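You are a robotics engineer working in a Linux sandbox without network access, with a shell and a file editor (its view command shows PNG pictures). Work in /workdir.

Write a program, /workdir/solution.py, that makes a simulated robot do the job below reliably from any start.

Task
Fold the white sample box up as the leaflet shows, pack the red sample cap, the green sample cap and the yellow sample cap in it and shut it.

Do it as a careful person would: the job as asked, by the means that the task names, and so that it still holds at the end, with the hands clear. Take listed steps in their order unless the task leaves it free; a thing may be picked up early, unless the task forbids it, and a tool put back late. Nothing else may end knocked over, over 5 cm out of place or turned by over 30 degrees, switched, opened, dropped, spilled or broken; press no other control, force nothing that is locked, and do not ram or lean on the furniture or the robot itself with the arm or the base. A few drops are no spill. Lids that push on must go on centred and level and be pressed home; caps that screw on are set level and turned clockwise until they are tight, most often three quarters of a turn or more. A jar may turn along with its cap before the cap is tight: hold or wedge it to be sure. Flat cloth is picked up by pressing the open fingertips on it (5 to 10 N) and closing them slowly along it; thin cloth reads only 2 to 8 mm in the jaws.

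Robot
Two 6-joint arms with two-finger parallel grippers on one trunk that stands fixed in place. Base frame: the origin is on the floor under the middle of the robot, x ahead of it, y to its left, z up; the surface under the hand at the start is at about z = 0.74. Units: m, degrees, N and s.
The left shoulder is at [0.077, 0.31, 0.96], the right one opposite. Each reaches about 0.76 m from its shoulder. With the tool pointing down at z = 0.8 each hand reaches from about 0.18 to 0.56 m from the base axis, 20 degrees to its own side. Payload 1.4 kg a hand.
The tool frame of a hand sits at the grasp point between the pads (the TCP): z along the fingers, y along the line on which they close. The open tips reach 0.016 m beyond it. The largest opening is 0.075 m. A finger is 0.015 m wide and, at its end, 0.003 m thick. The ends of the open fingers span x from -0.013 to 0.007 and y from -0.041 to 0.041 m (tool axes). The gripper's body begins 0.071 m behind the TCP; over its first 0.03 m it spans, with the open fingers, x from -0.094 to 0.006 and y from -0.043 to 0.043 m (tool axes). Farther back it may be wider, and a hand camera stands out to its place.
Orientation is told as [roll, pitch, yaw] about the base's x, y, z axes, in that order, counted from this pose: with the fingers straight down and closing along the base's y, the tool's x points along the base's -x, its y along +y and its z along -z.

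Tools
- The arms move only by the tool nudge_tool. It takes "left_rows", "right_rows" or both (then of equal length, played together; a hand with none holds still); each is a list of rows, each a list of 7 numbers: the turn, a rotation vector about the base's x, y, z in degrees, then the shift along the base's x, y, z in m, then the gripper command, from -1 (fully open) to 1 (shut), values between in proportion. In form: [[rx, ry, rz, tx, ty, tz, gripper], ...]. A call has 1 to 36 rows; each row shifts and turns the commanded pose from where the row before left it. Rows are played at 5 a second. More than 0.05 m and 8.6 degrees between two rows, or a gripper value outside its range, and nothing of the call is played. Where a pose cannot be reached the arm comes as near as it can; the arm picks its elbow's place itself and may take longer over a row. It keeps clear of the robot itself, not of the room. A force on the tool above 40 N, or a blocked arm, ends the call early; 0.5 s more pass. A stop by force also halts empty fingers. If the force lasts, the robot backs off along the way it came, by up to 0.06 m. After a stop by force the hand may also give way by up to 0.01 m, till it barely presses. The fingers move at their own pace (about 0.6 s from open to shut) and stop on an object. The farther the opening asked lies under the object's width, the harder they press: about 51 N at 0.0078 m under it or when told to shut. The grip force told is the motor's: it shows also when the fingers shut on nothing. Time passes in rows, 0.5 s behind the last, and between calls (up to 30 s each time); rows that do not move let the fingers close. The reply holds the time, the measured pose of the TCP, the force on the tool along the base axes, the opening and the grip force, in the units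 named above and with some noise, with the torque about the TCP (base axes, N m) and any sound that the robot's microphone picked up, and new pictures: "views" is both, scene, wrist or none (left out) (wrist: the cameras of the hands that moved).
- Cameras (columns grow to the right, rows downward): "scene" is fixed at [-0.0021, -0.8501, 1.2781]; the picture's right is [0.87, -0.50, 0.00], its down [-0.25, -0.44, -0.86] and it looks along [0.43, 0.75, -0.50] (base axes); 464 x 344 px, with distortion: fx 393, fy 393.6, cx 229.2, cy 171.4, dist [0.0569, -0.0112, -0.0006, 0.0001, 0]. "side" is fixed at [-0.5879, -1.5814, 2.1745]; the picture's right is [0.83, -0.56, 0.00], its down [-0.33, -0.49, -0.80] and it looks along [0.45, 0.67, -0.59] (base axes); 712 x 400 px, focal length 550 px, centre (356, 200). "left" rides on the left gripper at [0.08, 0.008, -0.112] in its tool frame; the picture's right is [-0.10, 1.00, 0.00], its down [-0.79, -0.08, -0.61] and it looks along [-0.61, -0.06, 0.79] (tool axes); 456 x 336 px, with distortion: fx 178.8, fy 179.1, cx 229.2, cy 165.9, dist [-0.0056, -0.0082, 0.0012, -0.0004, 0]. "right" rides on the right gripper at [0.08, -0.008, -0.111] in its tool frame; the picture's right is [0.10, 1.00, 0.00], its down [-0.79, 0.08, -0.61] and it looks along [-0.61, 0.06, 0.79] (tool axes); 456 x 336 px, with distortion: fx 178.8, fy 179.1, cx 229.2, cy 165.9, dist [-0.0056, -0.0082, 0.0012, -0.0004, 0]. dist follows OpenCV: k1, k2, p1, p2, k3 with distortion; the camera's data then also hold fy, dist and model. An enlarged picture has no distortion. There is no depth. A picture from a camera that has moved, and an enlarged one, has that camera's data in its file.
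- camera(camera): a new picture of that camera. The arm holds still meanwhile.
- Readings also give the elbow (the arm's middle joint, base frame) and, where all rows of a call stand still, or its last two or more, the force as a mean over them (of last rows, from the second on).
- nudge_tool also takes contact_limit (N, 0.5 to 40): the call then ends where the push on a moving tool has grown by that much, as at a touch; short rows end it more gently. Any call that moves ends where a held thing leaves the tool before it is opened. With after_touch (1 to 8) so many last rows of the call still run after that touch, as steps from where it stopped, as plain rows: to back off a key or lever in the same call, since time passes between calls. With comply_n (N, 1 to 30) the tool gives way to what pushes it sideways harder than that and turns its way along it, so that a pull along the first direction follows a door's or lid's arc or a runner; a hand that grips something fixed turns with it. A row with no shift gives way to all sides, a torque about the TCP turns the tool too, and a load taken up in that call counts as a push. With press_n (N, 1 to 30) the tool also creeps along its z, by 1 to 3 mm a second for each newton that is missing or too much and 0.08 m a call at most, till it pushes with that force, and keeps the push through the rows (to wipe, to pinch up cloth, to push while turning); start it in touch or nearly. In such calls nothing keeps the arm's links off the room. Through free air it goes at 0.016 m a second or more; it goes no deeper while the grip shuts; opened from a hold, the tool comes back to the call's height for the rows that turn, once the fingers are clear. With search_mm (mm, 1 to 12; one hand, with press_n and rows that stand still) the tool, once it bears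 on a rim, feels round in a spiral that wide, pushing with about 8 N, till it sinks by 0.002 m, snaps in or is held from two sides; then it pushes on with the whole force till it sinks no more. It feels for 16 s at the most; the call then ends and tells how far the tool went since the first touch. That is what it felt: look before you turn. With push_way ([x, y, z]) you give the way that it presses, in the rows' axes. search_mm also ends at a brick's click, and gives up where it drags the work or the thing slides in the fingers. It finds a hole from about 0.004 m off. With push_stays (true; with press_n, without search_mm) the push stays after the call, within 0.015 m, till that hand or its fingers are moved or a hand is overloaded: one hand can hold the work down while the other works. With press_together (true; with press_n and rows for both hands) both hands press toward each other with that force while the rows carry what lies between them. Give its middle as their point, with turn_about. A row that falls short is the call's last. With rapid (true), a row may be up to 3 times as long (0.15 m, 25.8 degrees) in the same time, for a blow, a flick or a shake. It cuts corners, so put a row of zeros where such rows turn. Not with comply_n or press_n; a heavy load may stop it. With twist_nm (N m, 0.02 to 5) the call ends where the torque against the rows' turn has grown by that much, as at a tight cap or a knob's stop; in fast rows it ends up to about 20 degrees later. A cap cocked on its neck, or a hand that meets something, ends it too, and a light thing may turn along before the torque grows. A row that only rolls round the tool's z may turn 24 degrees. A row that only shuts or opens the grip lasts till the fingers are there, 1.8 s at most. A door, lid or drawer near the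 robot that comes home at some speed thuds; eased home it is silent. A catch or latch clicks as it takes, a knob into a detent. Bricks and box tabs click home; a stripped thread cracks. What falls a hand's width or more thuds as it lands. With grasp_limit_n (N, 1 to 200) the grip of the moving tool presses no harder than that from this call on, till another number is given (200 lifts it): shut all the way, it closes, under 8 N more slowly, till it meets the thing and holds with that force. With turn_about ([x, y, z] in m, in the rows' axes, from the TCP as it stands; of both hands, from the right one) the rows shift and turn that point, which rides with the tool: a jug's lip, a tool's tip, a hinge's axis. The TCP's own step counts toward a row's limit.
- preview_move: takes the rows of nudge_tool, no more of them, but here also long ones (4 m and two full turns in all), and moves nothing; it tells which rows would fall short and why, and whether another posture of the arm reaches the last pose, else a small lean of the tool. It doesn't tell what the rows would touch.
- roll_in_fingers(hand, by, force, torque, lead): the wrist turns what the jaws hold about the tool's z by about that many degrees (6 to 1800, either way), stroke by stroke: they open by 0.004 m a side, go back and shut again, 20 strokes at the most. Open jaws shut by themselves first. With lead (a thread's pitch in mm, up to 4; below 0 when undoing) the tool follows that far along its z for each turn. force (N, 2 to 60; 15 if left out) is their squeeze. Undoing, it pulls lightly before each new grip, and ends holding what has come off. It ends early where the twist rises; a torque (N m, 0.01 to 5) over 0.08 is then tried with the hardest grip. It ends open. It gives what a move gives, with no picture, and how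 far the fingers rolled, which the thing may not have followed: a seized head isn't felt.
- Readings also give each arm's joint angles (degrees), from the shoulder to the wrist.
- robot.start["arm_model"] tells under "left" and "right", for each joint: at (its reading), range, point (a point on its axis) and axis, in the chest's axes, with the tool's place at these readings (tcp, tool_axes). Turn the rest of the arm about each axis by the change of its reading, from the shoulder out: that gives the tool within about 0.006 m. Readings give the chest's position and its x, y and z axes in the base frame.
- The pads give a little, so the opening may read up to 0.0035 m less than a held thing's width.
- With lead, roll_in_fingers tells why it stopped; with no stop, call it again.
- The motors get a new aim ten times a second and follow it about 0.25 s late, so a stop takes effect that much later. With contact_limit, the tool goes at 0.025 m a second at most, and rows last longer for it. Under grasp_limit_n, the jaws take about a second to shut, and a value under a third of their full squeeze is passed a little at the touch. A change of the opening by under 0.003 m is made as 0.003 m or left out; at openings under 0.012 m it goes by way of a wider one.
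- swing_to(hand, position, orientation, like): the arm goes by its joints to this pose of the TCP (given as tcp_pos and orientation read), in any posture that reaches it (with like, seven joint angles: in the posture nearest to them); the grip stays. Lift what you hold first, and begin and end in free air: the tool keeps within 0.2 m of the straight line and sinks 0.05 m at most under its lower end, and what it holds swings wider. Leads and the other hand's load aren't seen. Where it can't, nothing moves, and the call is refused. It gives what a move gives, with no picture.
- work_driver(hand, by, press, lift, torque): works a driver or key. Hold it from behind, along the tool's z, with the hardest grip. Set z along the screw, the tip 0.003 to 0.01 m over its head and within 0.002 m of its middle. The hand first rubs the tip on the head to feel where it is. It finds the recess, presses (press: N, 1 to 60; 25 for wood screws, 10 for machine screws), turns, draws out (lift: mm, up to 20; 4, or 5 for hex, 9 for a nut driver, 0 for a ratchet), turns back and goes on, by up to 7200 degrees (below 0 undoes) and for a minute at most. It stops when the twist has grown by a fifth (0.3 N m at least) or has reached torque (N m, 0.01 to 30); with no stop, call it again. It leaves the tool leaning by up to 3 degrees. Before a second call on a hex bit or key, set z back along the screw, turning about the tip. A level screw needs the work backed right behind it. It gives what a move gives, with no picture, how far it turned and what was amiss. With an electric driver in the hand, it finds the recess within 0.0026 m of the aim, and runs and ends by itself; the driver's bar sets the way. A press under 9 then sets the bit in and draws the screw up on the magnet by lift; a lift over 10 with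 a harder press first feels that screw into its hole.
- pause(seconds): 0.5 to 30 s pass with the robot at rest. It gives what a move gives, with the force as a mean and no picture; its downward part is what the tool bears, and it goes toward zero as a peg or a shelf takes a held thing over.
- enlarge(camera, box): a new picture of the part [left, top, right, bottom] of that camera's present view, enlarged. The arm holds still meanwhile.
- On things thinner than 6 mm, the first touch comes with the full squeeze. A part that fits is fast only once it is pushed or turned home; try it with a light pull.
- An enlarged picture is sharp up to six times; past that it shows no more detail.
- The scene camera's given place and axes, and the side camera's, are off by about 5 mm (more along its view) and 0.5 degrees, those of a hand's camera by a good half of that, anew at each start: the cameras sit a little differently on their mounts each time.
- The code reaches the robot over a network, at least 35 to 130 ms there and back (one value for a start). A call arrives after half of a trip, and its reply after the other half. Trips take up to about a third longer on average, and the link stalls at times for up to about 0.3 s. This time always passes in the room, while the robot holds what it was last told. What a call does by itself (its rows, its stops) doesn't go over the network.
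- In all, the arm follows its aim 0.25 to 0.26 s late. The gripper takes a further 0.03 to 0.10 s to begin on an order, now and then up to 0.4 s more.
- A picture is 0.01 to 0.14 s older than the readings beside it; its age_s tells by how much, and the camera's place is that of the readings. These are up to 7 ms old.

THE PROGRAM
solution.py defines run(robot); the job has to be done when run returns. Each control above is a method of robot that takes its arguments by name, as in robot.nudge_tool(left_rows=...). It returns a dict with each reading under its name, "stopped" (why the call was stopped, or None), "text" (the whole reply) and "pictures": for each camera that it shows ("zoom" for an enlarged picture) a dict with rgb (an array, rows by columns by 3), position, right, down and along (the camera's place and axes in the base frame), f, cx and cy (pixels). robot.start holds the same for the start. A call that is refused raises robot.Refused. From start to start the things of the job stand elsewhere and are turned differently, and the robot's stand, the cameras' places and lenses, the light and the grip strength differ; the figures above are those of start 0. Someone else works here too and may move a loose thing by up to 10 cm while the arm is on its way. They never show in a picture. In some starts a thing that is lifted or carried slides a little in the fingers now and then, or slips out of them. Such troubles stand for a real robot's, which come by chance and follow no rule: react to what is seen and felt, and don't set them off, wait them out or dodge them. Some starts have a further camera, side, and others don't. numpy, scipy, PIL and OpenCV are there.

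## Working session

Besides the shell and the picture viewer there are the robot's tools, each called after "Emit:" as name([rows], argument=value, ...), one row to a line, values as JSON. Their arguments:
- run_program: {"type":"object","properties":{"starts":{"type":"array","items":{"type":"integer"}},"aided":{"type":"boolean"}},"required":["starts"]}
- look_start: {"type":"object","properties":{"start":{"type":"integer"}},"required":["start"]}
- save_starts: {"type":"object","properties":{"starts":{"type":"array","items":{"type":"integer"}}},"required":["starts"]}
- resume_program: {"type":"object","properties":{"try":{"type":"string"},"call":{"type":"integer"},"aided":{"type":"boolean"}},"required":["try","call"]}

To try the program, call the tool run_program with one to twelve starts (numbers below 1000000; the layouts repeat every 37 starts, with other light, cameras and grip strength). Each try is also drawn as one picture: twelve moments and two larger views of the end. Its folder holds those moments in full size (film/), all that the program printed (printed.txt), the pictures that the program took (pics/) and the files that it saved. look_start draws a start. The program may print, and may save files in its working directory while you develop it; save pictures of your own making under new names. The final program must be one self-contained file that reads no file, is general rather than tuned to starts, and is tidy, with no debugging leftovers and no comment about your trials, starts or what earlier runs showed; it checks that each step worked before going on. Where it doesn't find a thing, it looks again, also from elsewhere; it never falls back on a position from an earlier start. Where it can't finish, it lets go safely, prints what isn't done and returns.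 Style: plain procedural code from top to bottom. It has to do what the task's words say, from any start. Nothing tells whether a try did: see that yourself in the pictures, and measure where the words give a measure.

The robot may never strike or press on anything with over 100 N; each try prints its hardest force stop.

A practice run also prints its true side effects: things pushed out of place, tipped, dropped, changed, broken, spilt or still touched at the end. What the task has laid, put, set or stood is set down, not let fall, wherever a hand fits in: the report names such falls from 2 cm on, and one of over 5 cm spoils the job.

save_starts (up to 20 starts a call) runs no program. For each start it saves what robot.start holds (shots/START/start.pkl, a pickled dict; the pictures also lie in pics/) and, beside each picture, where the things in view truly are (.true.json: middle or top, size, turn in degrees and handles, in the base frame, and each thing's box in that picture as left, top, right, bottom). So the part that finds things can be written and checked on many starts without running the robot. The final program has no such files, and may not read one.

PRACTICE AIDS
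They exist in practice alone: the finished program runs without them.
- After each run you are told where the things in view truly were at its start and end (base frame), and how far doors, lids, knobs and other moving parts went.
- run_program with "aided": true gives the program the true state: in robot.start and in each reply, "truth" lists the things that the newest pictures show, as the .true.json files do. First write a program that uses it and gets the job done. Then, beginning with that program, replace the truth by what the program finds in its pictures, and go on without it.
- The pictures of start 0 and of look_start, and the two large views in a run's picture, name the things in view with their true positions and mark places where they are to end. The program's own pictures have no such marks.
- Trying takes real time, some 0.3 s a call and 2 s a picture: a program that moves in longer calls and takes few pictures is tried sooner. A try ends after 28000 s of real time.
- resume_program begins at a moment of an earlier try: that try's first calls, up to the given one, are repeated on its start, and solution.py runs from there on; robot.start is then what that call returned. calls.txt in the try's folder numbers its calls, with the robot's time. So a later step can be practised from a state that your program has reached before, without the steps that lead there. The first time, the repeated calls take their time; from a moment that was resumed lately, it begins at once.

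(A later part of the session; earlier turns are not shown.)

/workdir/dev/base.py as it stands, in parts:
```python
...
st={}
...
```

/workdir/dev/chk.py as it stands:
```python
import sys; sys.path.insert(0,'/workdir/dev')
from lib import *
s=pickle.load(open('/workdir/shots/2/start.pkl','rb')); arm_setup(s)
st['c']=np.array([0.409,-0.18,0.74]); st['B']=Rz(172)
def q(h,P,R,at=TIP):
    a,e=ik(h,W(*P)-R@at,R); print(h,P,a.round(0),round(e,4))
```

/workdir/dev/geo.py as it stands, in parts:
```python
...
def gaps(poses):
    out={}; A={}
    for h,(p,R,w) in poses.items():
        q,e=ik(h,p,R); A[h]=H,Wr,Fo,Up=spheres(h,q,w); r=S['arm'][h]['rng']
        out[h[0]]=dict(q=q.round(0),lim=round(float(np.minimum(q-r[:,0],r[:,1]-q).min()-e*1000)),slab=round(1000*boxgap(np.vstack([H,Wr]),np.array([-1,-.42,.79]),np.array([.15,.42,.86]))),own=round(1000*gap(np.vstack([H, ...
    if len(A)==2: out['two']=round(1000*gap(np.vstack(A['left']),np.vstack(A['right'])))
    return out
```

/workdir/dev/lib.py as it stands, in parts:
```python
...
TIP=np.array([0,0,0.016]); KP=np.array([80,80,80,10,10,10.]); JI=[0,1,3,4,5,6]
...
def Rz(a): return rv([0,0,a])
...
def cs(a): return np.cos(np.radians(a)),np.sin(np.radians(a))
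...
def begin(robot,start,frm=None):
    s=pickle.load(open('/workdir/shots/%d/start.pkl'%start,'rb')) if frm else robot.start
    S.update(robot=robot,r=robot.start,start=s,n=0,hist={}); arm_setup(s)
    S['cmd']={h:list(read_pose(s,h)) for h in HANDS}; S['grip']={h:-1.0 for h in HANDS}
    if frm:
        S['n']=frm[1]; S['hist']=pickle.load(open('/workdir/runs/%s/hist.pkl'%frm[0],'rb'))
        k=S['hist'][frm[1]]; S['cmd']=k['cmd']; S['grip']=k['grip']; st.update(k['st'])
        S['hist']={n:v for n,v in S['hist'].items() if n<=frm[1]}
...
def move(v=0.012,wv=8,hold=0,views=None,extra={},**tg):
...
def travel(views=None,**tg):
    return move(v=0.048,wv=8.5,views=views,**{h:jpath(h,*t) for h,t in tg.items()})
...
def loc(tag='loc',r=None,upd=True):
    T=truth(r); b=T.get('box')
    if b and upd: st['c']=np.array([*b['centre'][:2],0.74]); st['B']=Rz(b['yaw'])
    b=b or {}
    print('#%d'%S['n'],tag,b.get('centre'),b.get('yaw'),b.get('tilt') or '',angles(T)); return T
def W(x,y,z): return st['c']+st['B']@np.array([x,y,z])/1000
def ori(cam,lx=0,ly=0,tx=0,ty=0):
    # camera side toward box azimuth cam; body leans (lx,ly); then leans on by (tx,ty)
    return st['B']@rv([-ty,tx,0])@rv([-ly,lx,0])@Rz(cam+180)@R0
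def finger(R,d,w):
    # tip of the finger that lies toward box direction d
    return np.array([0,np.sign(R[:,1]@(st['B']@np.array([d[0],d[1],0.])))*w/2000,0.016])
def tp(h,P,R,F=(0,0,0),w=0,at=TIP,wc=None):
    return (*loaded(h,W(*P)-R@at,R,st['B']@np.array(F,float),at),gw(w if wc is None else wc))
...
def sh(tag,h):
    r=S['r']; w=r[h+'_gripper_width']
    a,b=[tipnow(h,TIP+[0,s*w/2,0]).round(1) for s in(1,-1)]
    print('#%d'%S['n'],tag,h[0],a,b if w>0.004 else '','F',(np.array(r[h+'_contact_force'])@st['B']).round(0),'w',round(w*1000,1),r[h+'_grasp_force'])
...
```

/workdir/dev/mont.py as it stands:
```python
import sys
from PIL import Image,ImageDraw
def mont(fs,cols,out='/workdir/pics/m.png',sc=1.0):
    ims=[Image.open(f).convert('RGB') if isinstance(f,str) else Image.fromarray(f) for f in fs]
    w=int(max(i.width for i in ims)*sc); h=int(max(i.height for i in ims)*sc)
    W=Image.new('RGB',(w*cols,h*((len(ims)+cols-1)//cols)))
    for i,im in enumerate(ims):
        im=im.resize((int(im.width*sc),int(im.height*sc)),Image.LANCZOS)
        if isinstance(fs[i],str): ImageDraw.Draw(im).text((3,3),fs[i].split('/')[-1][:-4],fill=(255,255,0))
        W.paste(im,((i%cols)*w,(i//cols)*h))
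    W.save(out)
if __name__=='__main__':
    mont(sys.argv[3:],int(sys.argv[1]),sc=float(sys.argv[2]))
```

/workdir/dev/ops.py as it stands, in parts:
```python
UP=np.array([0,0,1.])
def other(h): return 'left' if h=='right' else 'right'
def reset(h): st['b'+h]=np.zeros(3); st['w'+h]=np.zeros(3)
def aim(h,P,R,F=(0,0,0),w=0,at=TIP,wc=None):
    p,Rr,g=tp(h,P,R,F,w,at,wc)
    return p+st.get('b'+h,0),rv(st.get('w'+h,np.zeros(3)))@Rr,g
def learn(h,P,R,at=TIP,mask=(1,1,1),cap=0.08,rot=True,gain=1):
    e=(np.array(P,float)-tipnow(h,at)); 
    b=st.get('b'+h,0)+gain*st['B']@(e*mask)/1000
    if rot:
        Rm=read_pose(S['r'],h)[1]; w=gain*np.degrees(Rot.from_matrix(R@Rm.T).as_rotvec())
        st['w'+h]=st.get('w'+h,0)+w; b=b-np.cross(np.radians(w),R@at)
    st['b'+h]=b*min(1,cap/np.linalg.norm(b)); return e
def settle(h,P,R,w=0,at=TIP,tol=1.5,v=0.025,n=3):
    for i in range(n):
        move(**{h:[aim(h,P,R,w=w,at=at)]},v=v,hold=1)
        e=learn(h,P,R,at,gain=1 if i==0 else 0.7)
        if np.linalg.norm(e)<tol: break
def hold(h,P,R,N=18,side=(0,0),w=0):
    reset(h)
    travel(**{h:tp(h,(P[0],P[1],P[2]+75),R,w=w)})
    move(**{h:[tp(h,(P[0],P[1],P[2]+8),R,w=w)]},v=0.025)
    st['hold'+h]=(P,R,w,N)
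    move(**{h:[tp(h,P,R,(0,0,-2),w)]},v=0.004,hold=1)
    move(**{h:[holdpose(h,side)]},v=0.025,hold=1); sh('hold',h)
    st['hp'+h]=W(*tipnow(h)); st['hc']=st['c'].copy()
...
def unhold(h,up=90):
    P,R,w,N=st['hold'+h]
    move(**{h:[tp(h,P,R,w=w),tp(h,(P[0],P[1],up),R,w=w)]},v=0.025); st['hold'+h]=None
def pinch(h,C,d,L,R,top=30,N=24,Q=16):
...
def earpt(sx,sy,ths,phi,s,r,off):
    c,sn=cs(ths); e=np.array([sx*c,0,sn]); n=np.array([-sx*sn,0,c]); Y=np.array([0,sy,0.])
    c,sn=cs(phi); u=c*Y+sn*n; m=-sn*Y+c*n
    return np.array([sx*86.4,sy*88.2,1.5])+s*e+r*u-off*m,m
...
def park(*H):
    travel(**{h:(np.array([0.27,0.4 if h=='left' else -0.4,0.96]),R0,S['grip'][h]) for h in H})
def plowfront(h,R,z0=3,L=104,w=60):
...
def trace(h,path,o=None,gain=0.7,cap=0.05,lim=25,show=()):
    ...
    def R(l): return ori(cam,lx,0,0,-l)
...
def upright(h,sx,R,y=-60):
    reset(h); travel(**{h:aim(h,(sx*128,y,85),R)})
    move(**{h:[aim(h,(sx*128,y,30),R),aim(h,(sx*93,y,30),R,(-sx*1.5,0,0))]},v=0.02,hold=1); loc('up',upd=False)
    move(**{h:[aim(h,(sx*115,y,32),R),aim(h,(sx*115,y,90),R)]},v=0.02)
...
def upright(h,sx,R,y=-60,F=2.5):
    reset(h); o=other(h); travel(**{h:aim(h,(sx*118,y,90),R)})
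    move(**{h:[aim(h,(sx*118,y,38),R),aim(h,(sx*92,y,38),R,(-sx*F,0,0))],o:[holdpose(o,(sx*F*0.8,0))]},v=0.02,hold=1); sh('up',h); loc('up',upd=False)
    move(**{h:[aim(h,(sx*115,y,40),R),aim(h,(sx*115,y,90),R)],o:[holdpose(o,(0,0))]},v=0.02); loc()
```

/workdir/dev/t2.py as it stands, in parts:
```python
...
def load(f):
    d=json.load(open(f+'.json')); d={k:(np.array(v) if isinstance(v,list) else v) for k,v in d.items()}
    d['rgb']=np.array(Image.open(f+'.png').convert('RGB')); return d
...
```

View /workdir/pics/m.png

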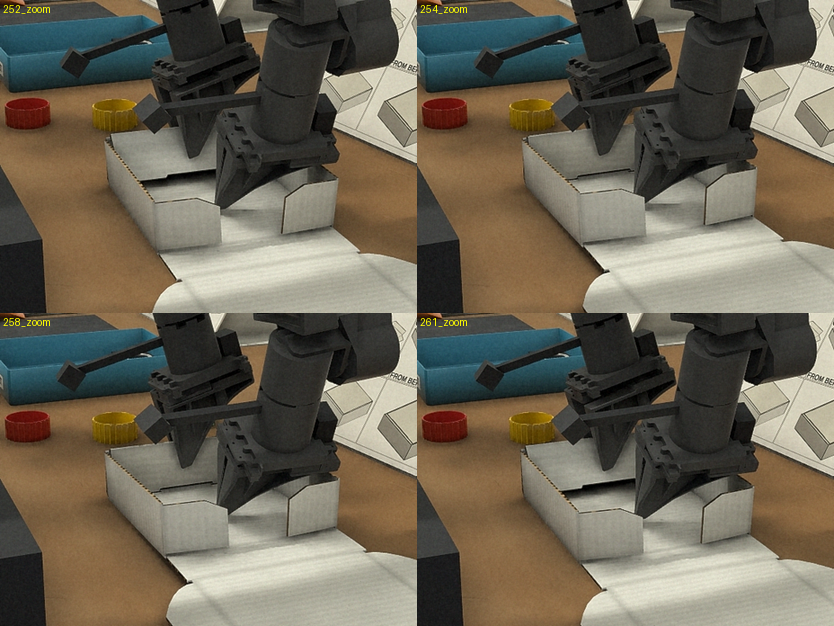

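```bash
cd /workdir && cat >> dev/ops.py <<'E'
def ear2(h,sx,sy,R,phi0=-39,s=32,r=42,G=8):
    reset(h); o=other(h); d=(-sx,0)
    def wp(phi,off=7,F=0,up=0):
        P,m=earpt(sx,sy,90,phi,s,r,off); w=min(58,90-sx*P[0]) if phi>60 else 58
        return P+up*UP,R,w,finger(R,d,w),F*m
    def pose(*a,**k): P,Rr,w,at,F=wp(*a,**k); return aim(h,P,Rr,F,w,at)
    travel(**{h:pose(phi0,20,up=50)}); move(**{h:[pose(phi0,20,up=50)]},hold=1,extra=dict(grasp_limit_n=200))
    move(**{h:[pose(phi0,20)]},v=0.02)
    trace(h,[wp(a,F=np.interp(a,[phi0,145],[0.3,1.4])) for a in np.linspace(phi0,145,9)],o,cap=0.03,show=(8,))
    P=np.array([sx*83.5,sy*50,s]); move(**{h:[aim(h,P,R)]},v=0.004,hold=5,extra=dict(grasp_limit_n=G)); sh('sq',h); loc(upd=False)
    move(**{h:[pose(a) for a in (150,130,110,90,75)]+[pose(70,up=50)]},v=0.02,extra=dict(grasp_limit_n=200)); return loc('back')
E
cat > dev/e10.py <<'E'
def run(robot):
    begin(robot,2,('039_start2',77))
    ear2('right',-1,1,ori(270,0,20))
    ear2('right',1,1,ori(270,0,20))
    unhold('left',90); park('left')
    pinch('right',(0,-146),(0,-1),51,ori(0,0,0),top=36,Q=22); loc('pinched')
    move(right=[tp('right',(0,-100,110),ori(0,0,20))],v=0.03)
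    hold('right',(0,30,3),ori(0,0,20),18)
    ear2('left',-1,-1,ori(270,10,-28))
    ear2('left',1,-1,ori(270,0,-25))
    plowfront('left',ori(0,10,0,0,-12))
E
cat dev/lib.py dev/ops.py dev/e10.py > solution.py
cat > dev/t5.py <<'E'
exec(open('/workdir/dev/chk.py').read()); exec(open('/workdir/dev/geo.py').read()); exec(open('/workdir/dev/ops.py').read())
st['c']=np.array([0.396,-0.15,0.74]); st['B']=Rz(177)
def g(h,P,R,w,H,at=TIP):
    G=gaps({h:(W(*P)-R@at,R,w),other(h):H}); print(np.round(P),G[h[0]],G['two'])
RH=ori(0,0,20); H=(W(0,30,3)-RH@TIP,RH,0)
for phi in(-39,60,145):
  for sx,R in((-1,ori(270,10,-28)),(1,ori(270,0,-25))): g('left',earpt(sx,-1,90,phi,32,42,7)[0],R,58,H,finger(R,(-sx,0),58))
RH=ori(0,14,-20); H=(W(5,-45,3)-RH@TIP,RH,0)
for phi in(-39,60,145):
  for sx,R in((-1,ori(270,0,20)),(1,ori(270,0,20))): g('right',earpt(sx,1,90,phi,32,42,7)[0],R,58,H,finger(R,(-sx,0),58))
E
python3 dev/t5.py
```

```text
[-118. -116.   34.] {'q': array([ 32.,  68.,  43.,  45.,  71., -57.]), 'lim': 41, 'slab': 331, 'own': 180} 92
[ 118. -116.   34.] {'q': array([ 56.,  26., 120.,  14.,  75., -35.]), 'lim': 55, 'slab': 51, 'own': 171} 120
[ -54. -115.   34.] {'q': array([ 36.,  52.,  75.,  28.,  73., -53.]), 'lim': 60, 'slab': 266, 'own': 180} 91
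[  54. -115.   34.] {'q': array([ 48.,  34., 107.,  21.,  73., -42.]), 'lim': 67, 'slab': 116, 'own': 180} 96
[-57. -58.  34.] {'q': array([ 41.,  61.,  58.,  35.,  75., -48.]), 'lim': 53, 'slab': 266, 'own': 180} 40
[ 57. -58.  34.] {'q': array([ 54.,  41.,  94.,  25.,  75., -36.]), 'lim': 63, 'slab': 110, 'own': 180} 56
[-118.  116.   34.] {'q': array([-9., 59., 66., 57., 70., 83.]), 'lim': 31, 'slab': 330, 'own': 180} 128
[118. 116.  34.] {'q': array([-19.,  10., 153.,  23.,  71.,  73.]), 'lim': 22, 'slab': 36, 'own': 93} 151
[-54. 115.  34.] {'q': array([-10.,  45.,  92.,  45.,  70.,  82.]), 'lim': 36, 'slab': 266, 'own': 180} 97
[ 54. 115.  34.] {'q': array([-15.,  20., 138.,  26.,  70.,  77.]), 'lim': 37, 'slab': 101, 'own': 136} 135
[-57.  58.  34.] {'q': array([-2., 45., 94., 41., 70., 91.]), 'lim': 27, 'slab': 272, 'own': 180} 45
[57. 58. 34.] {'q': array([ -2.,  17., 142.,  20.,  70.,  91.]), 'lim': 27, 'slab': 101, 'own': 126} 94
```

Emit:
resume_program(try="039_start2", call=77, aided=true)

```text
start 2: the program ran to its end; ended at 153 s after 31 calls; force stops 0; side effects: sample carton is still touched; sample carton right side is still touched; sample carton right back ear is still touched; picture: runs/043_start2/film.png
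truly, at the start (base frame, m): white sample box middle [0.409, -0.18, 0.741], turned 172.0 degrees; red sample cap middle [0.278, 0.177, 0.753], turned 145.0 degrees; white sample box inside top [0.409, -0.182, 0.743], turned 172.0 degrees; green sample cap middle [0.496, 0.147, 0.753], turned 28.0 degrees; yellow sample cap middle [0.381, 0.129, 0.753], turned 1.0 degrees; white sample box right side middle [0.298, -0.164, 0.741], turned to 0.0 degrees (shut 90.0, open 0.0); white sample box right front ear middle [0.315, -0.048, 0.741], turned to -0.0 degrees (shut 90.0, open 0.0); white sample box front wall middle [0.426, -0.064, 0.741], turned to -0.0 degrees (shut 90.0, open 0.0); white sample box right back ear middle [0.282, -0.28, 0.741], turned to 0.0 degrees (shut 90.0, open 0.0); purple paste jar middle [0.235, 0.345, 0.759], turned -90.0 degrees; white sample box inner wall middle [0.434, -0.007, 0.741], turned to 0.0 degrees (shut 90.0, open 0.0); white sample box wall top middle [0.43, -0.035, 0.741], turned to -0.0 degrees (shut 90.0, open 0.0); white sample box back wall middle [0.393, -0.296, 0.741], turned to -0.0 degrees (shut 90.0, open 0.0); white sample box left side middle [0.52, -0.196, 0.741], turned to 0.0 degrees (shut 90.0, open 0.0); teal box middle [0.42, 0.43, 0.767], turned -90.0 degrees; white sample box left front ear middle [0.537, -0.08, 0.741], turned to -0.0 degrees (shut 90.0, open 0.0)
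truly, at the end (base frame, m): white sample box middle [0.386, -0.132, 0.741], turned 168.0 degrees; red sample cap middle [0.278, 0.177, 0.753], turned 145.0 degrees; white sample box inside top [0.385, -0.133, 0.743], turned 168.0 degrees; green sample cap middle [0.496, 0.147, 0.753], turned 28.0 degrees; yellow sample cap middle [0.381, 0.129, 0.753], turned 1.0 degrees; white sample box right back ear middle [0.312, -0.199, 0.766], turned to 103.0 degrees (shut 90.0, open 0.0); white sample box front wall middle [0.411, -0.017, 0.742], turned to 0.1 degrees (shut 90.0, open 0.0); white sample box back wall middle [0.361, -0.246, 0.742], turned to 0.0 degrees (shut 90.0, open 0.0); white sample box right side middle [0.302, -0.114, 0.767], turned to 91.7 degrees (shut 90.0, open 0.0); white sample box wall top middle [0.417, 0.011, 0.742], turned to 0.1 degrees (shut 90.0, open 0.0); white sample box right front ear middle [0.307, -0.001, 0.768], turned to -39.3 degrees (shut 90.0, open 0.0); white sample box left side middle [0.47, -0.15, 0.767], turned to 91.5 degrees (shut 90.0, open 0.0); white sample box inner wall middle [0.423, 0.039, 0.742], turned to -0.0 degrees (shut 90.0, open 0.0); white sample box left back ear middle [0.423, -0.23, 0.766], turned to 89.4 degrees (shut 90.0, open 0.0); white sample box left front ear middle [0.512, -0.046, 0.767], turned to -40.1 degrees (shut 90.0, open 0.0); white sample box right lid wing middle [0.237, -0.337, 0.742], turned to 0.1 degrees (shut 90.0, open 0.0)
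truly, parts that move: white sample box right side turns from 90 (shut) to 0 (open) degrees: 0 at the start, 0 to 92 on the way, 91.7 at the end; white sample box right front ear turns from 90 (shut) to 0 (open) degrees: -0 at the start, -39.3 to -0 on the way, -39.3 at the end; white sample box front wall turns from 90 (shut) to 0 (open) degrees: -0 at the start, -0 to 0.1 on the way, 0.1 at the end; white sample box right back ear turns from 90 (shut) to 0 (open) degrees: 0 at the start, -39.3 to 103 on the way, 103 at the end; white sample box inner wall turns from 90 (shut) to 0 (open) degrees: 0 at the start, 0 to 0 on the way, -0 at the end; white sample box wall top turns from 90 (shut) to 0 (open) degrees: -0 at the start, -0 to 0.1 on the way, 0.1 at the end; white sample box back wall turns from 90 (shut) to 0 (open) degrees: -0 at the start, -0 to -0 on the way, 0 at the end; white sample box left side turns from 90 (shut) to 0 (open) degrees: 0 at the start, 0 to 92.1 on the way, 91.5 at the end
2,0,3 -3,2,1 -2,1,0 0,1,0 3,-1,-1 4,-1,-1 -1,0,0 2,-1,-1 4,-2,-3 #90  [0.392, -0.144, 0.741] 177.0  lbe=141 ls=86 rs=90 rfe=-39 lfe=-40
#91 sq r [-84.9  52.2  31.6] [-77.3  52.3  31.7] F [-2.  1.  0.] w 7.6 30.2
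#92 loc [0.392, -0.144, 0.741] 177.0  lbe=172 ls=92 rs=90 rfe=-39 lfe=-40 rbe=-39
#94 back [0.391, -0.144, 0.741] 177.0  lbe=90 rs=90 rfe=-39 ls=92 lfe=-40
0,0,-1 1,1,0 -1,0,1 -1,0,0 -3,1,1 0,-1,1 1,-5,2 -5,-17,8 -20,-21,11 #107  [0.386, -0.132, 0.741] 168.0  rbe=103 rs=92 rfe=-39 ls=92 lbe=89 lfe=-40
#108 lim [0.386, -0.132, 0.741] 168.0  rbe=103 rs=92 rfe=-39 ls=92 lbe=89 lfe=-40
```

```bash
cd /workdir && sed -i 's/w=min(58,90-sx\*P\[0\]) if phi>60 else 58/w=min(60,100-sx*P[0]) if phi>60 else 60/' dev/ops.py && sed -i "s/'039_start2',77/'043_start2',94/; /ear2('right',-1,1/d" dev/e10.py && cat dev/lib.py dev/ops.py dev/e10.py > solution.py
```

```text
(no output)
```

Emit:
resume_program(try="043_start2", call=94, aided=true)

```text
start 2: the program ran to its end; ended at 197 s after 35 calls; force stops 0; side effects: sample carton is still touched; picture: runs/044_start2/film.png
truly, at the start (base frame, m): white sample box middle [0.409, -0.18, 0.741], turned 172.0 degrees; red sample cap middle [0.278, 0.177, 0.753], turned 145.0 degrees; white sample box inside top [0.409, -0.182, 0.743], turned 172.0 degrees; green sample cap middle [0.496, 0.147, 0.753], turned 28.0 degrees; yellow sample cap middle [0.381, 0.129, 0.753], turned 1.0 degrees; white sample box right side middle [0.298, -0.164, 0.741], turned to 0.0 degrees (shut 90.0, open 0.0); white sample box right front ear middle [0.315, -0.048, 0.741], turned to -0.0 degrees (shut 90.0, open 0.0); white sample box front wall middle [0.426, -0.064, 0.741], turned to -0.0 degrees (shut 90.0, open 0.0); white sample box right back ear middle [0.282, -0.28, 0.741], turned to 0.0 degrees (shut 90.0, open 0.0); purple paste jar middle [0.235, 0.345, 0.759], turned -90.0 degrees; white sample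 box inner wall middle [0.434, -0.007, 0.741], turned to 0.0 degrees (shut 90.0, open 0.0); white sample box wall top middle [0.43, -0.035, 0.741], turned to -0.0 degrees (shut 90.0, open 0.0); white sample box back wall middle [0.393, -0.296, 0.741], turned to -0.0 degrees (shut 90.0, open 0.0); white sample box left side middle [0.52, -0.196, 0.741], turned to 0.0 degrees (shut 90.0, open 0.0); teal box middle [0.42, 0.43, 0.767], turned -90.0 degrees; white sample box left front ear middle [0.537, -0.08, 0.741], turned to -0.0 degrees (shut 90.0, open 0.0)
truly, at the end (base frame, m): white sample box middle [0.392, -0.15, 0.741], turned 176.0 degrees; red sample cap middle [0.278, 0.177, 0.753], turned 145.0 degrees; white sample box inside top [0.392, -0.152, 0.743], turned 176.0 degrees; green sample cap middle [0.496, 0.147, 0.753], turned 28.0 degrees; yellow sample cap middle [0.381, 0.129, 0.753], turned 1.0 degrees; white sample box right back ear middle [0.328, -0.236, 0.767], turned to 85.9 degrees (shut 90.0, open 0.0); white sample box back wall middle [0.383, -0.267, 0.741], turned to 0.0 degrees (shut 90.0, open 0.0); white sample box left back ear middle [0.447, -0.243, 0.771], turned to 89.2 degrees (shut 90.0, open 0.0); white sample box right side middle [0.307, -0.144, 0.767], turned to 90.8 degrees (shut 90.0, open 0.0); white sample box left side middle [0.482, -0.157, 0.767], turned to 81.8 degrees (shut 90.0, open 0.0); white sample box left front ear middle [0.507, -0.046, 0.764], turned to -33.9 degrees (shut 90.0, open 0.0); white sample box front wall middle [0.402, -0.033, 0.742], turned to 0.0 degrees (shut 90.0, open 0.0); white sample box right front ear middle [0.297, -0.032, 0.767], turned to -39.3 degrees (shut 90.0, open 0.0);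 white sample box wall top middle [0.404, -0.005, 0.742], turned to 0.4 degrees (shut 90.0, open 0.0); white sample box inner wall middle [0.406, 0.024, 0.742], turned to 0.7 degrees (shut 90.0, open 0.0); white sample box lid middle [0.375, -0.379, 0.741], turned to -0.0 degrees (shut 90.0, open 0.0)
truly, parts that move: white sample box right side turns from 90 (shut) to 0 (open) degrees: 0 at the start, 0 to 97 on the way, 90.8 at the end; white sample box right front ear turns from 90 (shut) to 0 (open) degrees: -0 at the start, -39.3 to -0 on the way, -39.3 at the end; white sample box front wall turns from 90 (shut) to 0 (open) degrees: -0 at the start, -0 to -0 on the way, 0 at the end; white sample box right back ear turns from 90 (shut) to 0 (open) degrees: 0 at the start, -39.3 to 167.4 on the way, 85.9 at the end; white sample box inner wall turns from 90 (shut) to 0 (open) degrees: 0 at the start, -0.1 to 0.7 on the way, 0.7 at the end; white sample box wall top turns from 90 (shut) to 0 (open) degrees: -0 at the start, -0 to 0.7 on the way, 0.4 at the end; white sample box back wall turns from 90 (shut) to 0 (open) degrees: -0 at the start, -0 to -0 on the way, 0 at the end; white sample box left side turns from 90 (shut) to 0 (open) degrees: 0 at the start, 0 to 92.1 on the way, 81.8 at the end
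-1,0,0 1,0,0 0,0,1 -1,-1,1 -2,1,0 1,-1,0 0,0,0 -4,0,2 -5,1,1 #107  [0.391, -0.144, 0.741] 177.0  rbe=139 rs=86 rfe=-39 ls=92 lfe=-40 lbe=90
#108 sq r [74.8 53.1 30.9] [88.8 53.1 30.9] F [2. 0. 1.] w 14.0 0.0
#109 loc [0.391, -0.144, 0.741] 177.0  rbe=167 rs=97 rfe=-39 ls=92 lfe=-40 lbe=90
#111 back [0.391, -0.145, 0.741] 177.0  rbe=86 rs=91 rfe=-39 ls=92 lfe=-40 lbe=90
#117 down r [   0.6 -203.1   -0.3] [   0.7 -128.3    3.3] F [-1. -1. 25.] w 74.9 0.0
#118 close r [   0.5 -199.5   -0.1] [   0.6 -130.5    3.4] F [-0. -2. 25.] w 69.1 21.8
#119 lift r [   1.7 -159.4   15.4] [  -0.1 -135.4    0.8] F [ 4.  1. 24.] w 28.1 0.1
#122 pinched [0.392, -0.15, 0.742] 176.0  rfe=-39 lfe=-34 rs=91 ls=82 rbe=86 lbe=89
#127 hold r [ 2.2 33.8 -0.3]  F [ 0.  0. 17.] w 0.0 44.2
IK! left [ 0.555 -0.044  0.842] [ 33.  75.  18.  64.  71. -57.] 0.0352
REACH 128 left hand out of reach, approached as far as the arm can row 16 (row 16: the arm can't take that pose from this posture; short by 0.012 m
#129 abort [0.392, -0.15, 0.741] 176.0  rbe=86 lbe=89 rs=91 ls=82 lfe=-34 rfe=-39
```

```bash
cd /workdir && python3 - <<'E'
s=open('dev/ops.py').read()
s=s.replace("return P+up*UP,R,w,finger(R,d,w),F*m","return P-up*st['B'].T@R[:,2],R,w,finger(R,d,w),F*m").replace("r=42,G=8","r=42,G=15").replace("v=0.004,hold=5,extra=dict(grasp_limit_n=G)","v=0.004,hold=6,extra=dict(grasp_limit_n=G)").replace("pose(phi0,20,up=50)","pose(phi0,20,up=45)")
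open('dev/ops.py','w').write(s)
E
cat > dev/e10.py <<'E'
def run(robot):
    begin(robot,2,('044_start2',111))
    unhold('left',90); park('left')
    pinch('right',(45,-149),(0,-1),51,ori(0,0,0),top=36,Q=18); loc('pinched')
    move(right=[tp('right',(0,-100,110),ori(0,0,20))],v=0.03)
    hold('right',(0,30,3),ori(0,0,20),18)
    ear2('left',-1,-1,ori(270,15,-28))
    ear2('left',1,-1,ori(270,0,-25))
    plowfront('left',ori(0,10,0,0,-12))
E
cat dev/lib.py dev/ops.py dev/e10.py > solution.py
```

```text
(no output)
```

Emit:
resume_program(try="044_start2", call=111, aided=true)

```text
start 2: the program ran to its end; ended at 233 s after 46 calls; force stops 1, the hardest at 40 N; side effects: sample carton right front ear is still touched; picture: runs/045_start2/film.png
truly, at the start (base frame, m): white sample box middle [0.409, -0.18, 0.741], turned 172.0 degrees; red sample cap middle [0.278, 0.177, 0.753], turned 145.0 degrees; white sample box inside top [0.409, -0.182, 0.743], turned 172.0 degrees; green sample cap middle [0.496, 0.147, 0.753], turned 28.0 degrees; yellow sample cap middle [0.381, 0.129, 0.753], turned 1.0 degrees; white sample box right side middle [0.298, -0.164, 0.741], turned to 0.0 degrees (shut 90.0, open 0.0); white sample box right front ear middle [0.315, -0.048, 0.741], turned to -0.0 degrees (shut 90.0, open 0.0); white sample box front wall middle [0.426, -0.064, 0.741], turned to -0.0 degrees (shut 90.0, open 0.0); white sample box right back ear middle [0.282, -0.28, 0.741], turned to 0.0 degrees (shut 90.0, open 0.0); purple paste jar middle [0.235, 0.345, 0.759], turned -90.0 degrees; white sample box inner wall middle [0.434, -0.007, 0.741], turned to 0.0 degrees (shut 90.0, open 0.0); white sample box wall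 top middle [0.43, -0.035, 0.741], turned to -0.0 degrees (shut 90.0, open 0.0); white sample box back wall middle [0.393, -0.296, 0.741], turned to -0.0 degrees (shut 90.0, open 0.0); white sample box left side middle [0.52, -0.196, 0.741], turned to 0.0 degrees (shut 90.0, open 0.0); teal box middle [0.42, 0.43, 0.767], turned -90.0 degrees; white sample box left front ear middle [0.537, -0.08, 0.741], turned to -0.0 degrees (shut 90.0, open 0.0)
truly, at the end (base frame, m): white sample box middle [0.387, -0.153, 0.741], turned -179.0 degrees; red sample cap middle [0.278, 0.177, 0.753], turned 145.0 degrees; white sample box inside top [0.387, -0.154, 0.743], turned -179.0 degrees; green sample cap middle [0.496, 0.147, 0.753], turned 28.0 degrees; yellow sample cap middle [0.381, 0.129, 0.753], turned 1.0 degrees; white sample box right front ear middle [0.327, -0.073, 0.768], turned to 104.4 degrees (shut 90.0, open 0.0); white sample box left back ear middle [0.445, -0.241, 0.766], turned to 89.1 degrees (shut 90.0, open 0.0); white sample box right back ear middle [0.329, -0.244, 0.768], turned to 85.7 degrees (shut 90.0, open 0.0); white sample box back wall middle [0.388, -0.27, 0.741], turned to -0.0 degrees (shut 90.0, open 0.0); white sample box front wall middle [0.385, -0.035, 0.742], turned to 0.0 degrees (shut 90.0, open 0.0); white sample box left side middle [0.473, -0.152, 0.767], turned to 91.7 degrees (shut 90.0, open 0.0); white sample box right side middle [0.299, -0.154, 0.767], turned to 88.1 degrees (shut 90.0, open 0.0); white sample box wall top middle [0.385, -0.007, 0.742], turned to 0.7 degrees (shut 90.0, open 0.0); white sample box inner wall middle [0.385, 0.021, 0.747], turned to 12.6 degrees (shut 90.0, open 0.0); white sample box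 left front ear middle [0.481, -0.036, 0.767], turned to -18.6 degrees (shut 90.0, open 0.0); white sample box lid middle [0.389, -0.382, 0.741], turned to -0.0 degrees (shut 90.0, open 0.0)
truly, parts that move: white sample box right side turns from 90 (shut) to 0 (open) degrees: 0 at the start, 0 to 97 on the way, 88.1 at the end; white sample box right front ear turns from 90 (shut) to 0 (open) degrees: -0 at the start, -39.3 to 104.7 on the way, 104.4 at the end; white sample box front wall turns from 90 (shut) to 0 (open) degrees: -0 at the start, -0.1 to 0.2 on the way, 0 at the end; white sample box right back ear turns from 90 (shut) to 0 (open) degrees: 0 at the start, -39.3 to 167.4 on the way, 85.7 at the end; white sample box inner wall turns from 90 (shut) to 0 (open) degrees: 0 at the start, 0 to 12.6 on the way, 12.6 at the end; white sample box wall top turns from 90 (shut) to 0 (open) degrees: -0 at the start, -0 to 0.7 on the way, 0.7 at the end; white sample box back wall turns from 90 (shut) to 0 (open) degrees: -0 at the start, -0 to -0 on the way, -0 at the end; white sample box left side turns from 90 (shut) to 0 (open) degrees: 0 at the start, 0 to 92 on the way, 91.7 at the end
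#117 down r [  46.1 -206.     0.2] [  46.4 -131.2    3.8] F [ 0. -1. 24.] w 74.9 0.1
#118 close r [  46.1 -203.5    0.2] [  46.2 -131.9    3.8] F [-0. -1. 25.] w 71.6 16.0
#119 lift r [  48.5 -170.5   23.2] [  48.3 -137.7    0.9] F [-0.  1. 21.] w 39.6 0.2
#122 pinched [0.392, -0.15, 0.742] 177.0  iw=13 rfe=-39 lfe=-40 rs=91 ls=92 rbe=86 lbe=89
#127 hold r [ 3.6 34.7 -0.1]  F [-0.  0. 17.] w 0.0 39.1
12,-1,-13 17,-4,-13 -19,2,15 -11,3,13 -1,-3,1 5,-2,-3 3,-5,-8 2,-2,-3 4,3,-2 #140  [0.392, -0.15, 0.741] 177.0  lfe=-25 rbe=86 lbe=89 ls=91 rs=91 iw=13 rfe=-39
#141 sq l [-89.4 -58.9  34.4] [-83.5 -58.5  32.9] F [-2. -3.  2.] w 6.1 32.9
#142 loc [0.389, -0.151, 0.741] -180.0  lfe=-25 ls=92 rbe=86 lbe=89 rs=91 iw=13 rfe=-39
#144 back [0.389, -0.151, 0.741] -180.0  rbe=86 lfe=-19 lbe=89 rs=91 iw=13 ls=92 rfe=-39
2,3,-1 -1,-1,-1 1,-1,-1 -1,-1,0 -1,-1,0 -3,-2,0 -6,10,0 -2,19,-1 STOP stopped in row 2 (right hand): the force on the tool passed its limit at 40 N (the readings are from after the stop); the commanded pose is now the measured one
#157 abort [0.387, -0.153, 0.742] -179.0  rfe=104 lbe=89 rbe=86 ls=92 rs=88 iw=13 lfe=-19
```

```bash
cd /workdir && ls runs/045_start2/pics runs/045_start2/film; python3 - <<'E'
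from PIL import Image
im=Image.open('runs/045_start2/film.png'); print(im.size)
w,h=im.size; im.crop((0,int(h*0.55),w,h)).save('pics/m.png')
E
```

```text
runs/045_start2/film:
00_137s.png
01_144s.png
02_152s.png
03_160s.png
04_170s.png
05_180s.png
06_180s.png
07_190s.png
08_201s.png
09_212s.png
10_223s.png
11_233s.png

runs/045_start2/pics:
140_zoom.json
140_zoom.png
154_zoom.json
154_zoom.png
175_zoom.json
175_zoom.png
177_zoom.json
177_zoom.png
179_zoom.json
179_zoom.png
193_zoom.json
193_zoom.png
(1280, 1000)
```

View /workdir/pics/m.png

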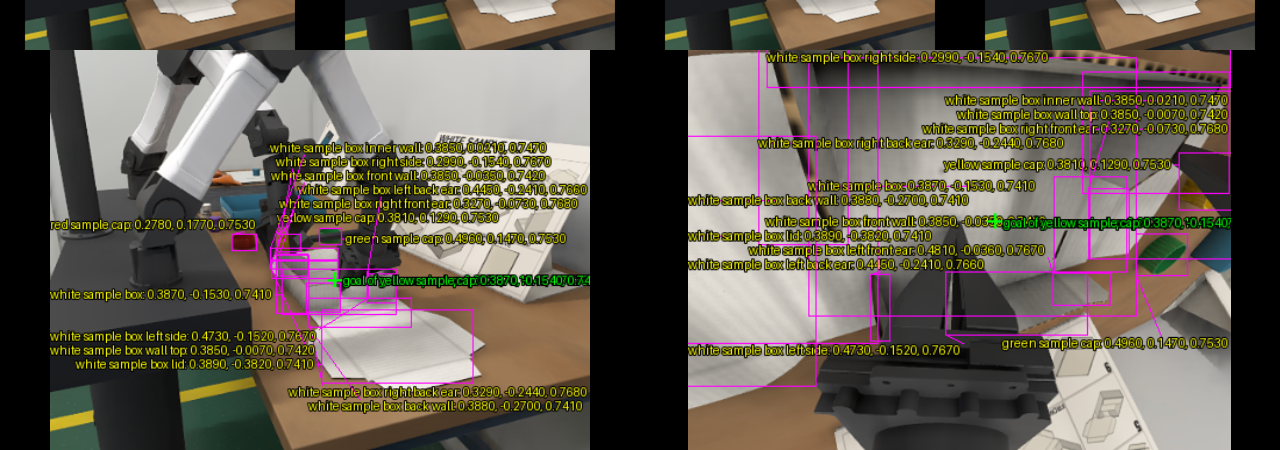

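```bash
cd /workdir && python3 dev/mont.py 3 1.2 runs/045_start2/film/10_223s.png runs/045_start2/film/11_233s.png runs/045_start2/pics/193_zoom.png; python3 - <<'E'
import pickle,numpy as np
H=pickle.load(open('/workdir/runs/045_start2/hist.pkl','rb'))
for n in range(152,157):
    r=H[n]['r']; print(n,r['left_tcp_pos'],r['left_contact_force'],r['right_tcp_pos'],r['right_contact_force'],r['left_elbow'],r['right_elbow'])
E
```

```text
152 [0.2992, -0.028, 0.788] [-0.6, 1.3, 0.1] [0.3841, -0.1904, 0.755] [0.5, 1.1, 17.0] [0.1598, 0.1759, 1.1839] [0.246, -0.2731, 1.164]
153 [0.3105, -0.0421, 0.7884] [-1.3, 1.4, -0.5] [0.384, -0.1898, 0.7551] [0.5, -0.2, 15.2] [0.168, 0.1661, 1.176] [0.246, -0.2731, 1.164]
154 [0.3096, -0.047, 0.7892] [-3.0, 4.1, 2.6] [0.3841, -0.1897, 0.755] [0.2, -0.1, 16.7] [0.1699, 0.1611, 1.1719] [0.245, -0.273, 1.1648]
155 [0.3114, -0.0558, 0.7894] [-2.3, 6.3, 5.7] [0.3843, -0.1897, 0.755] [-0.9, -1.1, 17.4] [0.172, 0.1521, 1.166] [0.245, -0.2728, 1.1641]
156 [0.3136, -0.0633, 0.7887] [-0.5, -0.1, 1.0] [0.3846, -0.1857, 0.7607] [0.5, -0.1, 0.9] [0.1721, 0.1498, 1.1642] [0.2439, -0.274, 1.1659]
```

View /workdir/pics/m.png

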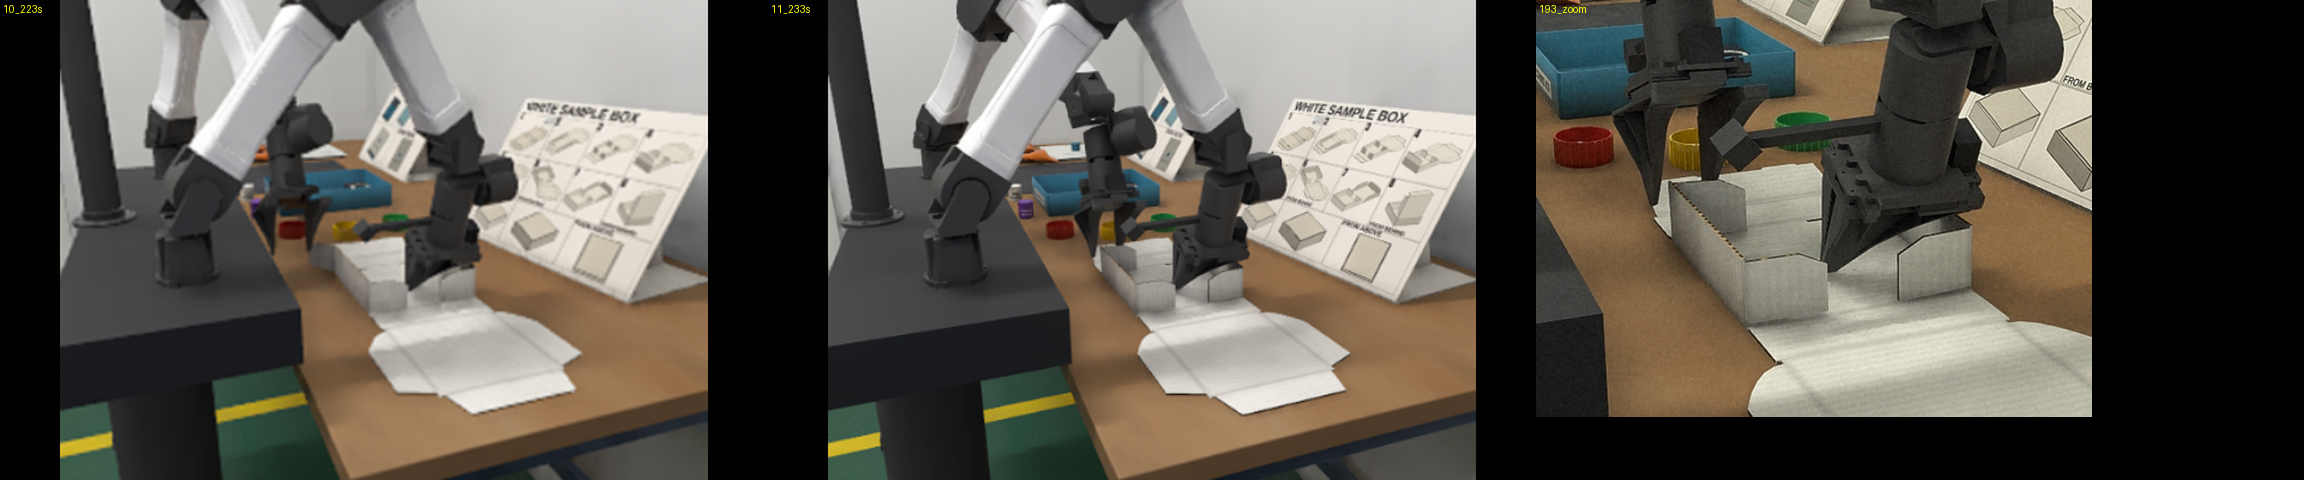

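```bash
cd /workdir && cat >> dev/ops.py <<'E'
DEP=np.arange(0,60,2.)
HULL=np.array([(x,y,-d) for d in DEP for x in(6,-np.interp(d,[0,8,27,43,56],[5,13,30,45,60])) for y in np.array([1,-1])*np.interp(d,[0,8,25,39,69],[2.5,3.2,6,11,24])])
def standoff(R,m,room):
    Q=HULL@(st['B'].T@R).T
    return (Q[Q[:,2]<room]@m).max()+1.5
def ear(h,sx,sy,R,phi0=-39,end=178,s=26,r=46,give=13):
    reset(h); o=other(h)
    def pt(phi,more=0):
        ths=90-give*np.clip((phi-90)/90,0,1)**1.5; m=earpt(sx,sy,ths,phi,s,r,0)[1]
        return earpt(sx,sy,ths,phi,s,r,standoff(R,m,52-s)+more)
    def pose(phi,more=0,up=0): return aim(h,pt(phi,more)[0]+[0,0,up],R)
    travel(**{h:pose(phi0,15,up=45)}); move(**{h:[pose(phi0,15,up=45)]},hold=1); learn(h,pt(phi0,15)[0]+45*UP,R)
    move(**{h:[pose(phi0,15)]},v=0.02)
    trace(h,[(pt(a)[0],R,0,TIP,np.interp(a,[phi0,end],[0.3,1.8])*pt(a)[1]) for a in list(np.linspace(phi0+10,end,9))+[end]],o,cap=0.03,show=(9,)); reset(h)
    move(**{h:[pose(a) for a in np.linspace(end-20,80,4)]+[pose(75,up=45)]},v=0.02); return loc('back')
def front(h,cam=0,lx=0,zs=12):
    o=other(h); reset(h); d=(0,1); st['lax']=0
    def R(l): return ori(cam,lx,0,0,-l)
    def wp(y,z,l,w,Fy=0,Fz=0): return np.array([0,y,z]),R(l),w,finger(R(l),d,w),(0,Fy,Fz)
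    def pose(*a): P,Rr,w,at,F=wp(*a); return aim(h,P,Rr,F,w,at)
    travel(**{h:pose(-195,95,45,0)}); move(**{h:[pose(-195,95,45,0)]},hold=3,extra=dict(grasp_limit_n=200))
    move(**{h:[pose(-170,40,45,0)]},v=0.02)
    settle(h,(0,-140,18),R(45),n=1)
    def arc(t,r=38): c,s=cs(t); F=np.interp(t,[40,60,92],[0,2.5,4]); return (-91.6-r*c-3*s,2+r*s-3*c,np.interp(t,[30,90],[45,60]),0,F*s,F*c)
    L=[arc(t) for t in(45,60,75,88)]+[(-95,52,62,19,3.2,1.5),(-86,68,62,34,2.6,1.5),(-76,82,62,50,2.2,1),(-68,87,60,56,2.2,-1),(-60,81,53,58,2.5,-2.5),(-55,72,45,57,2.7,-3.2),(-52,62,36,54,2.8,-3.7)]
    L+=[(-51,53,27,50,3,-3.8),(-52,44,18,46,3.5,-3.5),(-55,35,10,41,4,-3),(-60,26,4,35,4.5,-2),(-67,18,0,28,5,-1),(-74,zs,0,20,5,0)]
    trace(h,[wp(*x) for x in L],o,show=(3,7,9,11,13,16)); st['lax']=1
    p,Rr,g=pose(-81,zs,0,12,2,0)
    r=move(**{h:[(p,Rr,1)]},hold=6,extra=dict(grasp_limit_n=25)); sh('squeeze',h); loc(upd=False)
E
cat > dev/e10.py <<'E'
def run(robot):
    begin(robot,2,('045_start2',127)); loc()
    ear('left',-1,-1,ori(55,18,-25))
    ear('left',1,-1,ori(45,0,-20))
    upright('left',1,ori(45,0,-20))
    upright('left',-1,ori(55,18,-25),y=-75)
    plowfront('left',ori(0,10,0,0,-12))
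    front('left',0,lx=15)
E
cat dev/lib.py dev/ops.py dev/e10.py > solution.py
```

```text
(no output)
```

Emit:
resume_program(try="045_start2", call=127, aided=true)

```text
start 2: the program ran to its end; ended at 203 s after 6 calls; force stops 0; side effects: sample carton is still touched; picture: runs/046_start2/film.png
truly, at the start (base frame, m): white sample box middle [0.409, -0.18, 0.741], turned 172.0 degrees; red sample cap middle [0.278, 0.177, 0.753], turned 145.0 degrees; white sample box inside top [0.409, -0.182, 0.743], turned 172.0 degrees; green sample cap middle [0.496, 0.147, 0.753], turned 28.0 degrees; yellow sample cap middle [0.381, 0.129, 0.753], turned 1.0 degrees; white sample box right side middle [0.298, -0.164, 0.741], turned to 0.0 degrees (shut 90.0, open 0.0); white sample box right front ear middle [0.315, -0.048, 0.741], turned to -0.0 degrees (shut 90.0, open 0.0); white sample box front wall middle [0.426, -0.064, 0.741], turned to -0.0 degrees (shut 90.0, open 0.0); white sample box right back ear middle [0.282, -0.28, 0.741], turned to 0.0 degrees (shut 90.0, open 0.0); purple paste jar middle [0.235, 0.345, 0.759], turned -90.0 degrees; white sample box inner wall middle [0.434, -0.007, 0.741], turned to 0.0 degrees (shut 90.0, open 0.0); white sample box wall top middle [0.43, -0.035, 0.741], turned to -0.0 degrees (shut 90.0, open 0.0); white sample box back wall middle [0.393, -0.296, 0.741], turned to -0.0 degrees (shut 90.0, open 0.0); white sample box left side middle [0.52, -0.196, 0.741], turned to 0.0 degrees (shut 90.0, open 0.0); teal box middle [0.42, 0.43, 0.767], turned -90.0 degrees; white sample box left front ear middle [0.537, -0.08, 0.741], turned to -0.0 degrees (shut 90.0, open 0.0)
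truly, at the end (base frame, m): white sample box middle [0.392, -0.15, 0.741], turned 177.0 degrees; red sample cap middle [0.278, 0.177, 0.753], turned 145.0 degrees; white sample box inside top [0.392, -0.152, 0.743], turned 177.0 degrees; green sample cap middle [0.496, 0.147, 0.753], turned 28.0 degrees; yellow sample cap middle [0.381, 0.129, 0.753], turned 1.0 degrees; white sample box left front ear middle [0.498, -0.042, 0.767], turned to -31.9 degrees (shut 90.0, open 0.0); white sample box right back ear middle [0.33, -0.238, 0.767], turned to 85.7 degrees (shut 90.0, open 0.0); white sample box left back ear middle [0.445, -0.241, 0.766], turned to 89.1 degrees (shut 90.0, open 0.0); white sample box back wall middle [0.386, -0.267, 0.742], turned to 0.0 degrees (shut 90.0, open 0.0); white sample box right side middle [0.306, -0.146, 0.767], turned to 90.8 degrees (shut 90.0, open 0.0); white sample box left side middle [0.478, -0.154, 0.767], turned to 91.3 degrees (shut 90.0, open 0.0); white sample box front wall middle [0.397, -0.033, 0.741], turned to -0.0 degrees (shut 90.0, open 0.0); white sample box wall top middle [0.399, -0.004, 0.742], turned to 0.7 degrees (shut 90.0, open 0.0); white sample box inner wall middle [0.4, 0.023, 0.747], turned to 12.6 degrees (shut 90.0, open 0.0); white sample box right front ear middle [0.292, -0.035, 0.767], turned to -39.3 degrees (shut 90.0, open 0.0); white sample box lid middle [0.381, -0.379, 0.742], turned to -0.0 degrees (shut 90.0, open 0.0)
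truly, parts that move: white sample box right side turns from 90 (shut) to 0 (open) degrees: 0 at the start, 0 to 90.9 on the way, 90.8 at the end; white sample box right front ear turns from 90 (shut) to 0 (open) degrees: -0 at the start, -39.3 to -0 on the way, -39.3 at the end; white sample box front wall turns from 90 (shut) to 0 (open) degrees: -0 at the start, -0.1 to -0 on the way, -0 at the end; white sample box right back ear turns from 90 (shut) to 0 (open) degrees: 0 at the start, 0 to 86.2 on the way, 85.7 at the end; white sample box inner wall turns from 90 (shut) to 0 (open) degrees: 0 at the start, 0 to 12.6 on the way, 12.6 at the end; white sample box wall top turns from 90 (shut) to 0 (open) degrees: -0 at the start, -0 to 0.7 on the way, 0.7 at the end; white sample box back wall turns from 90 (shut) to 0 (open) degrees: -0 at the start, -0 to -0 on the way, 0 at the end; white sample box left side turns from 90 (shut) to 0 (open) degrees: 0 at the start, 0 to 91.6 on the way, 91.3 at the end
#128 loc [0.392, -0.15, 0.741] 177.0  rbe=86 lbe=89 rs=91 ls=92 rfe=-39 lfe=-40
5,-193,8 #133 lim [0.392, -0.15, 0.741] 177.0  lfe=-32 rbe=86 lbe=89 rs=91 ls=91 iw=13 rfe=-39
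```

```bash
cd /workdir && python3 - <<'E'
import pickle,numpy as np
H=pickle.load(open('/workdir/runs/046_start2/hist.pkl','rb'))
for n in range(127,134):
    r=H[n]['r']
    if 'left_tcp_pos' in r: print(n,r['clock'],r['left_tcp_pos'],H[n]['cmd']['left'][0].round(3),r['left_contact_force'],r['left_joint angles'],H[n]['st'].get('bleft'),[k for k in r if 'left' in k and k not in H[127]['r']])
E
tail -8 runs/046_start2/calls.txt | cut -c1-200; python3 dev/mont.py 2 1.2 runs/046_start2/film/1[01]*.png
```

```text
127 194.7 [0.2703, 0.3992, 0.9579] [ 0.528 -0.035  0.777] [0.1, 0.5, -0.4] [-21.4, 0.4, 0.0, 109.2, 70.3, 89.9, -21.2] [0. 0. 0.] []
129 198.7 [0.5465, -0.0625, 0.8289] [ 0.55  -0.062  0.826] [0.6, -0.3, 0.3] [28.9, 62.6, 0.0, 52.8, 37.2, 76.1, 84.1] [0. 0. 0.] ["left joints allow a turn about the tool's z of"]
130 199.8 [0.5474, -0.0624, 0.8291] [ 0.55  -0.062  0.826] [-0.6, 0.3, -0.4] [28.8, 62.6, 0.0, 52.8, 37.0, 76.1, 84.1] [0. 0. 0.] ['left_mean force', "left joints allow a turn about the tool's z of"]
131 201.0 [0.5519, -0.0625, 0.7805] [ 0.552 -0.061  0.778] [1.9, -0.8, -0.5] [28.6, 67.9, 0.0, 54.0, 30.3, 75.8, 84.1] [ 0.00229318  0.00061287 -0.00285758] ["left joints allow a turn about the tool's z of"]
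132 202.5 [0.527, -0.0361, 0.7738] [ 0.528 -0.035  0.777] [0.5, -0.6, -0.9] [27.2, 60.2, 0.0, 70.8, 22.3, 75.0, 83.2] [ 0.00229318  0.00061287 -0.00285758] ["left joints allow a turn about the tool's z of"]
126 193.4 s nudge_tool
127 194.7 s nudge_tool
128 194.8 s enlarge
129 198.7 s nudge_tool
130 199.8 s nudge_tool
131 201.0 s nudge_tool
132 202.5 s nudge_tool
133 202.7 s enlarge
```

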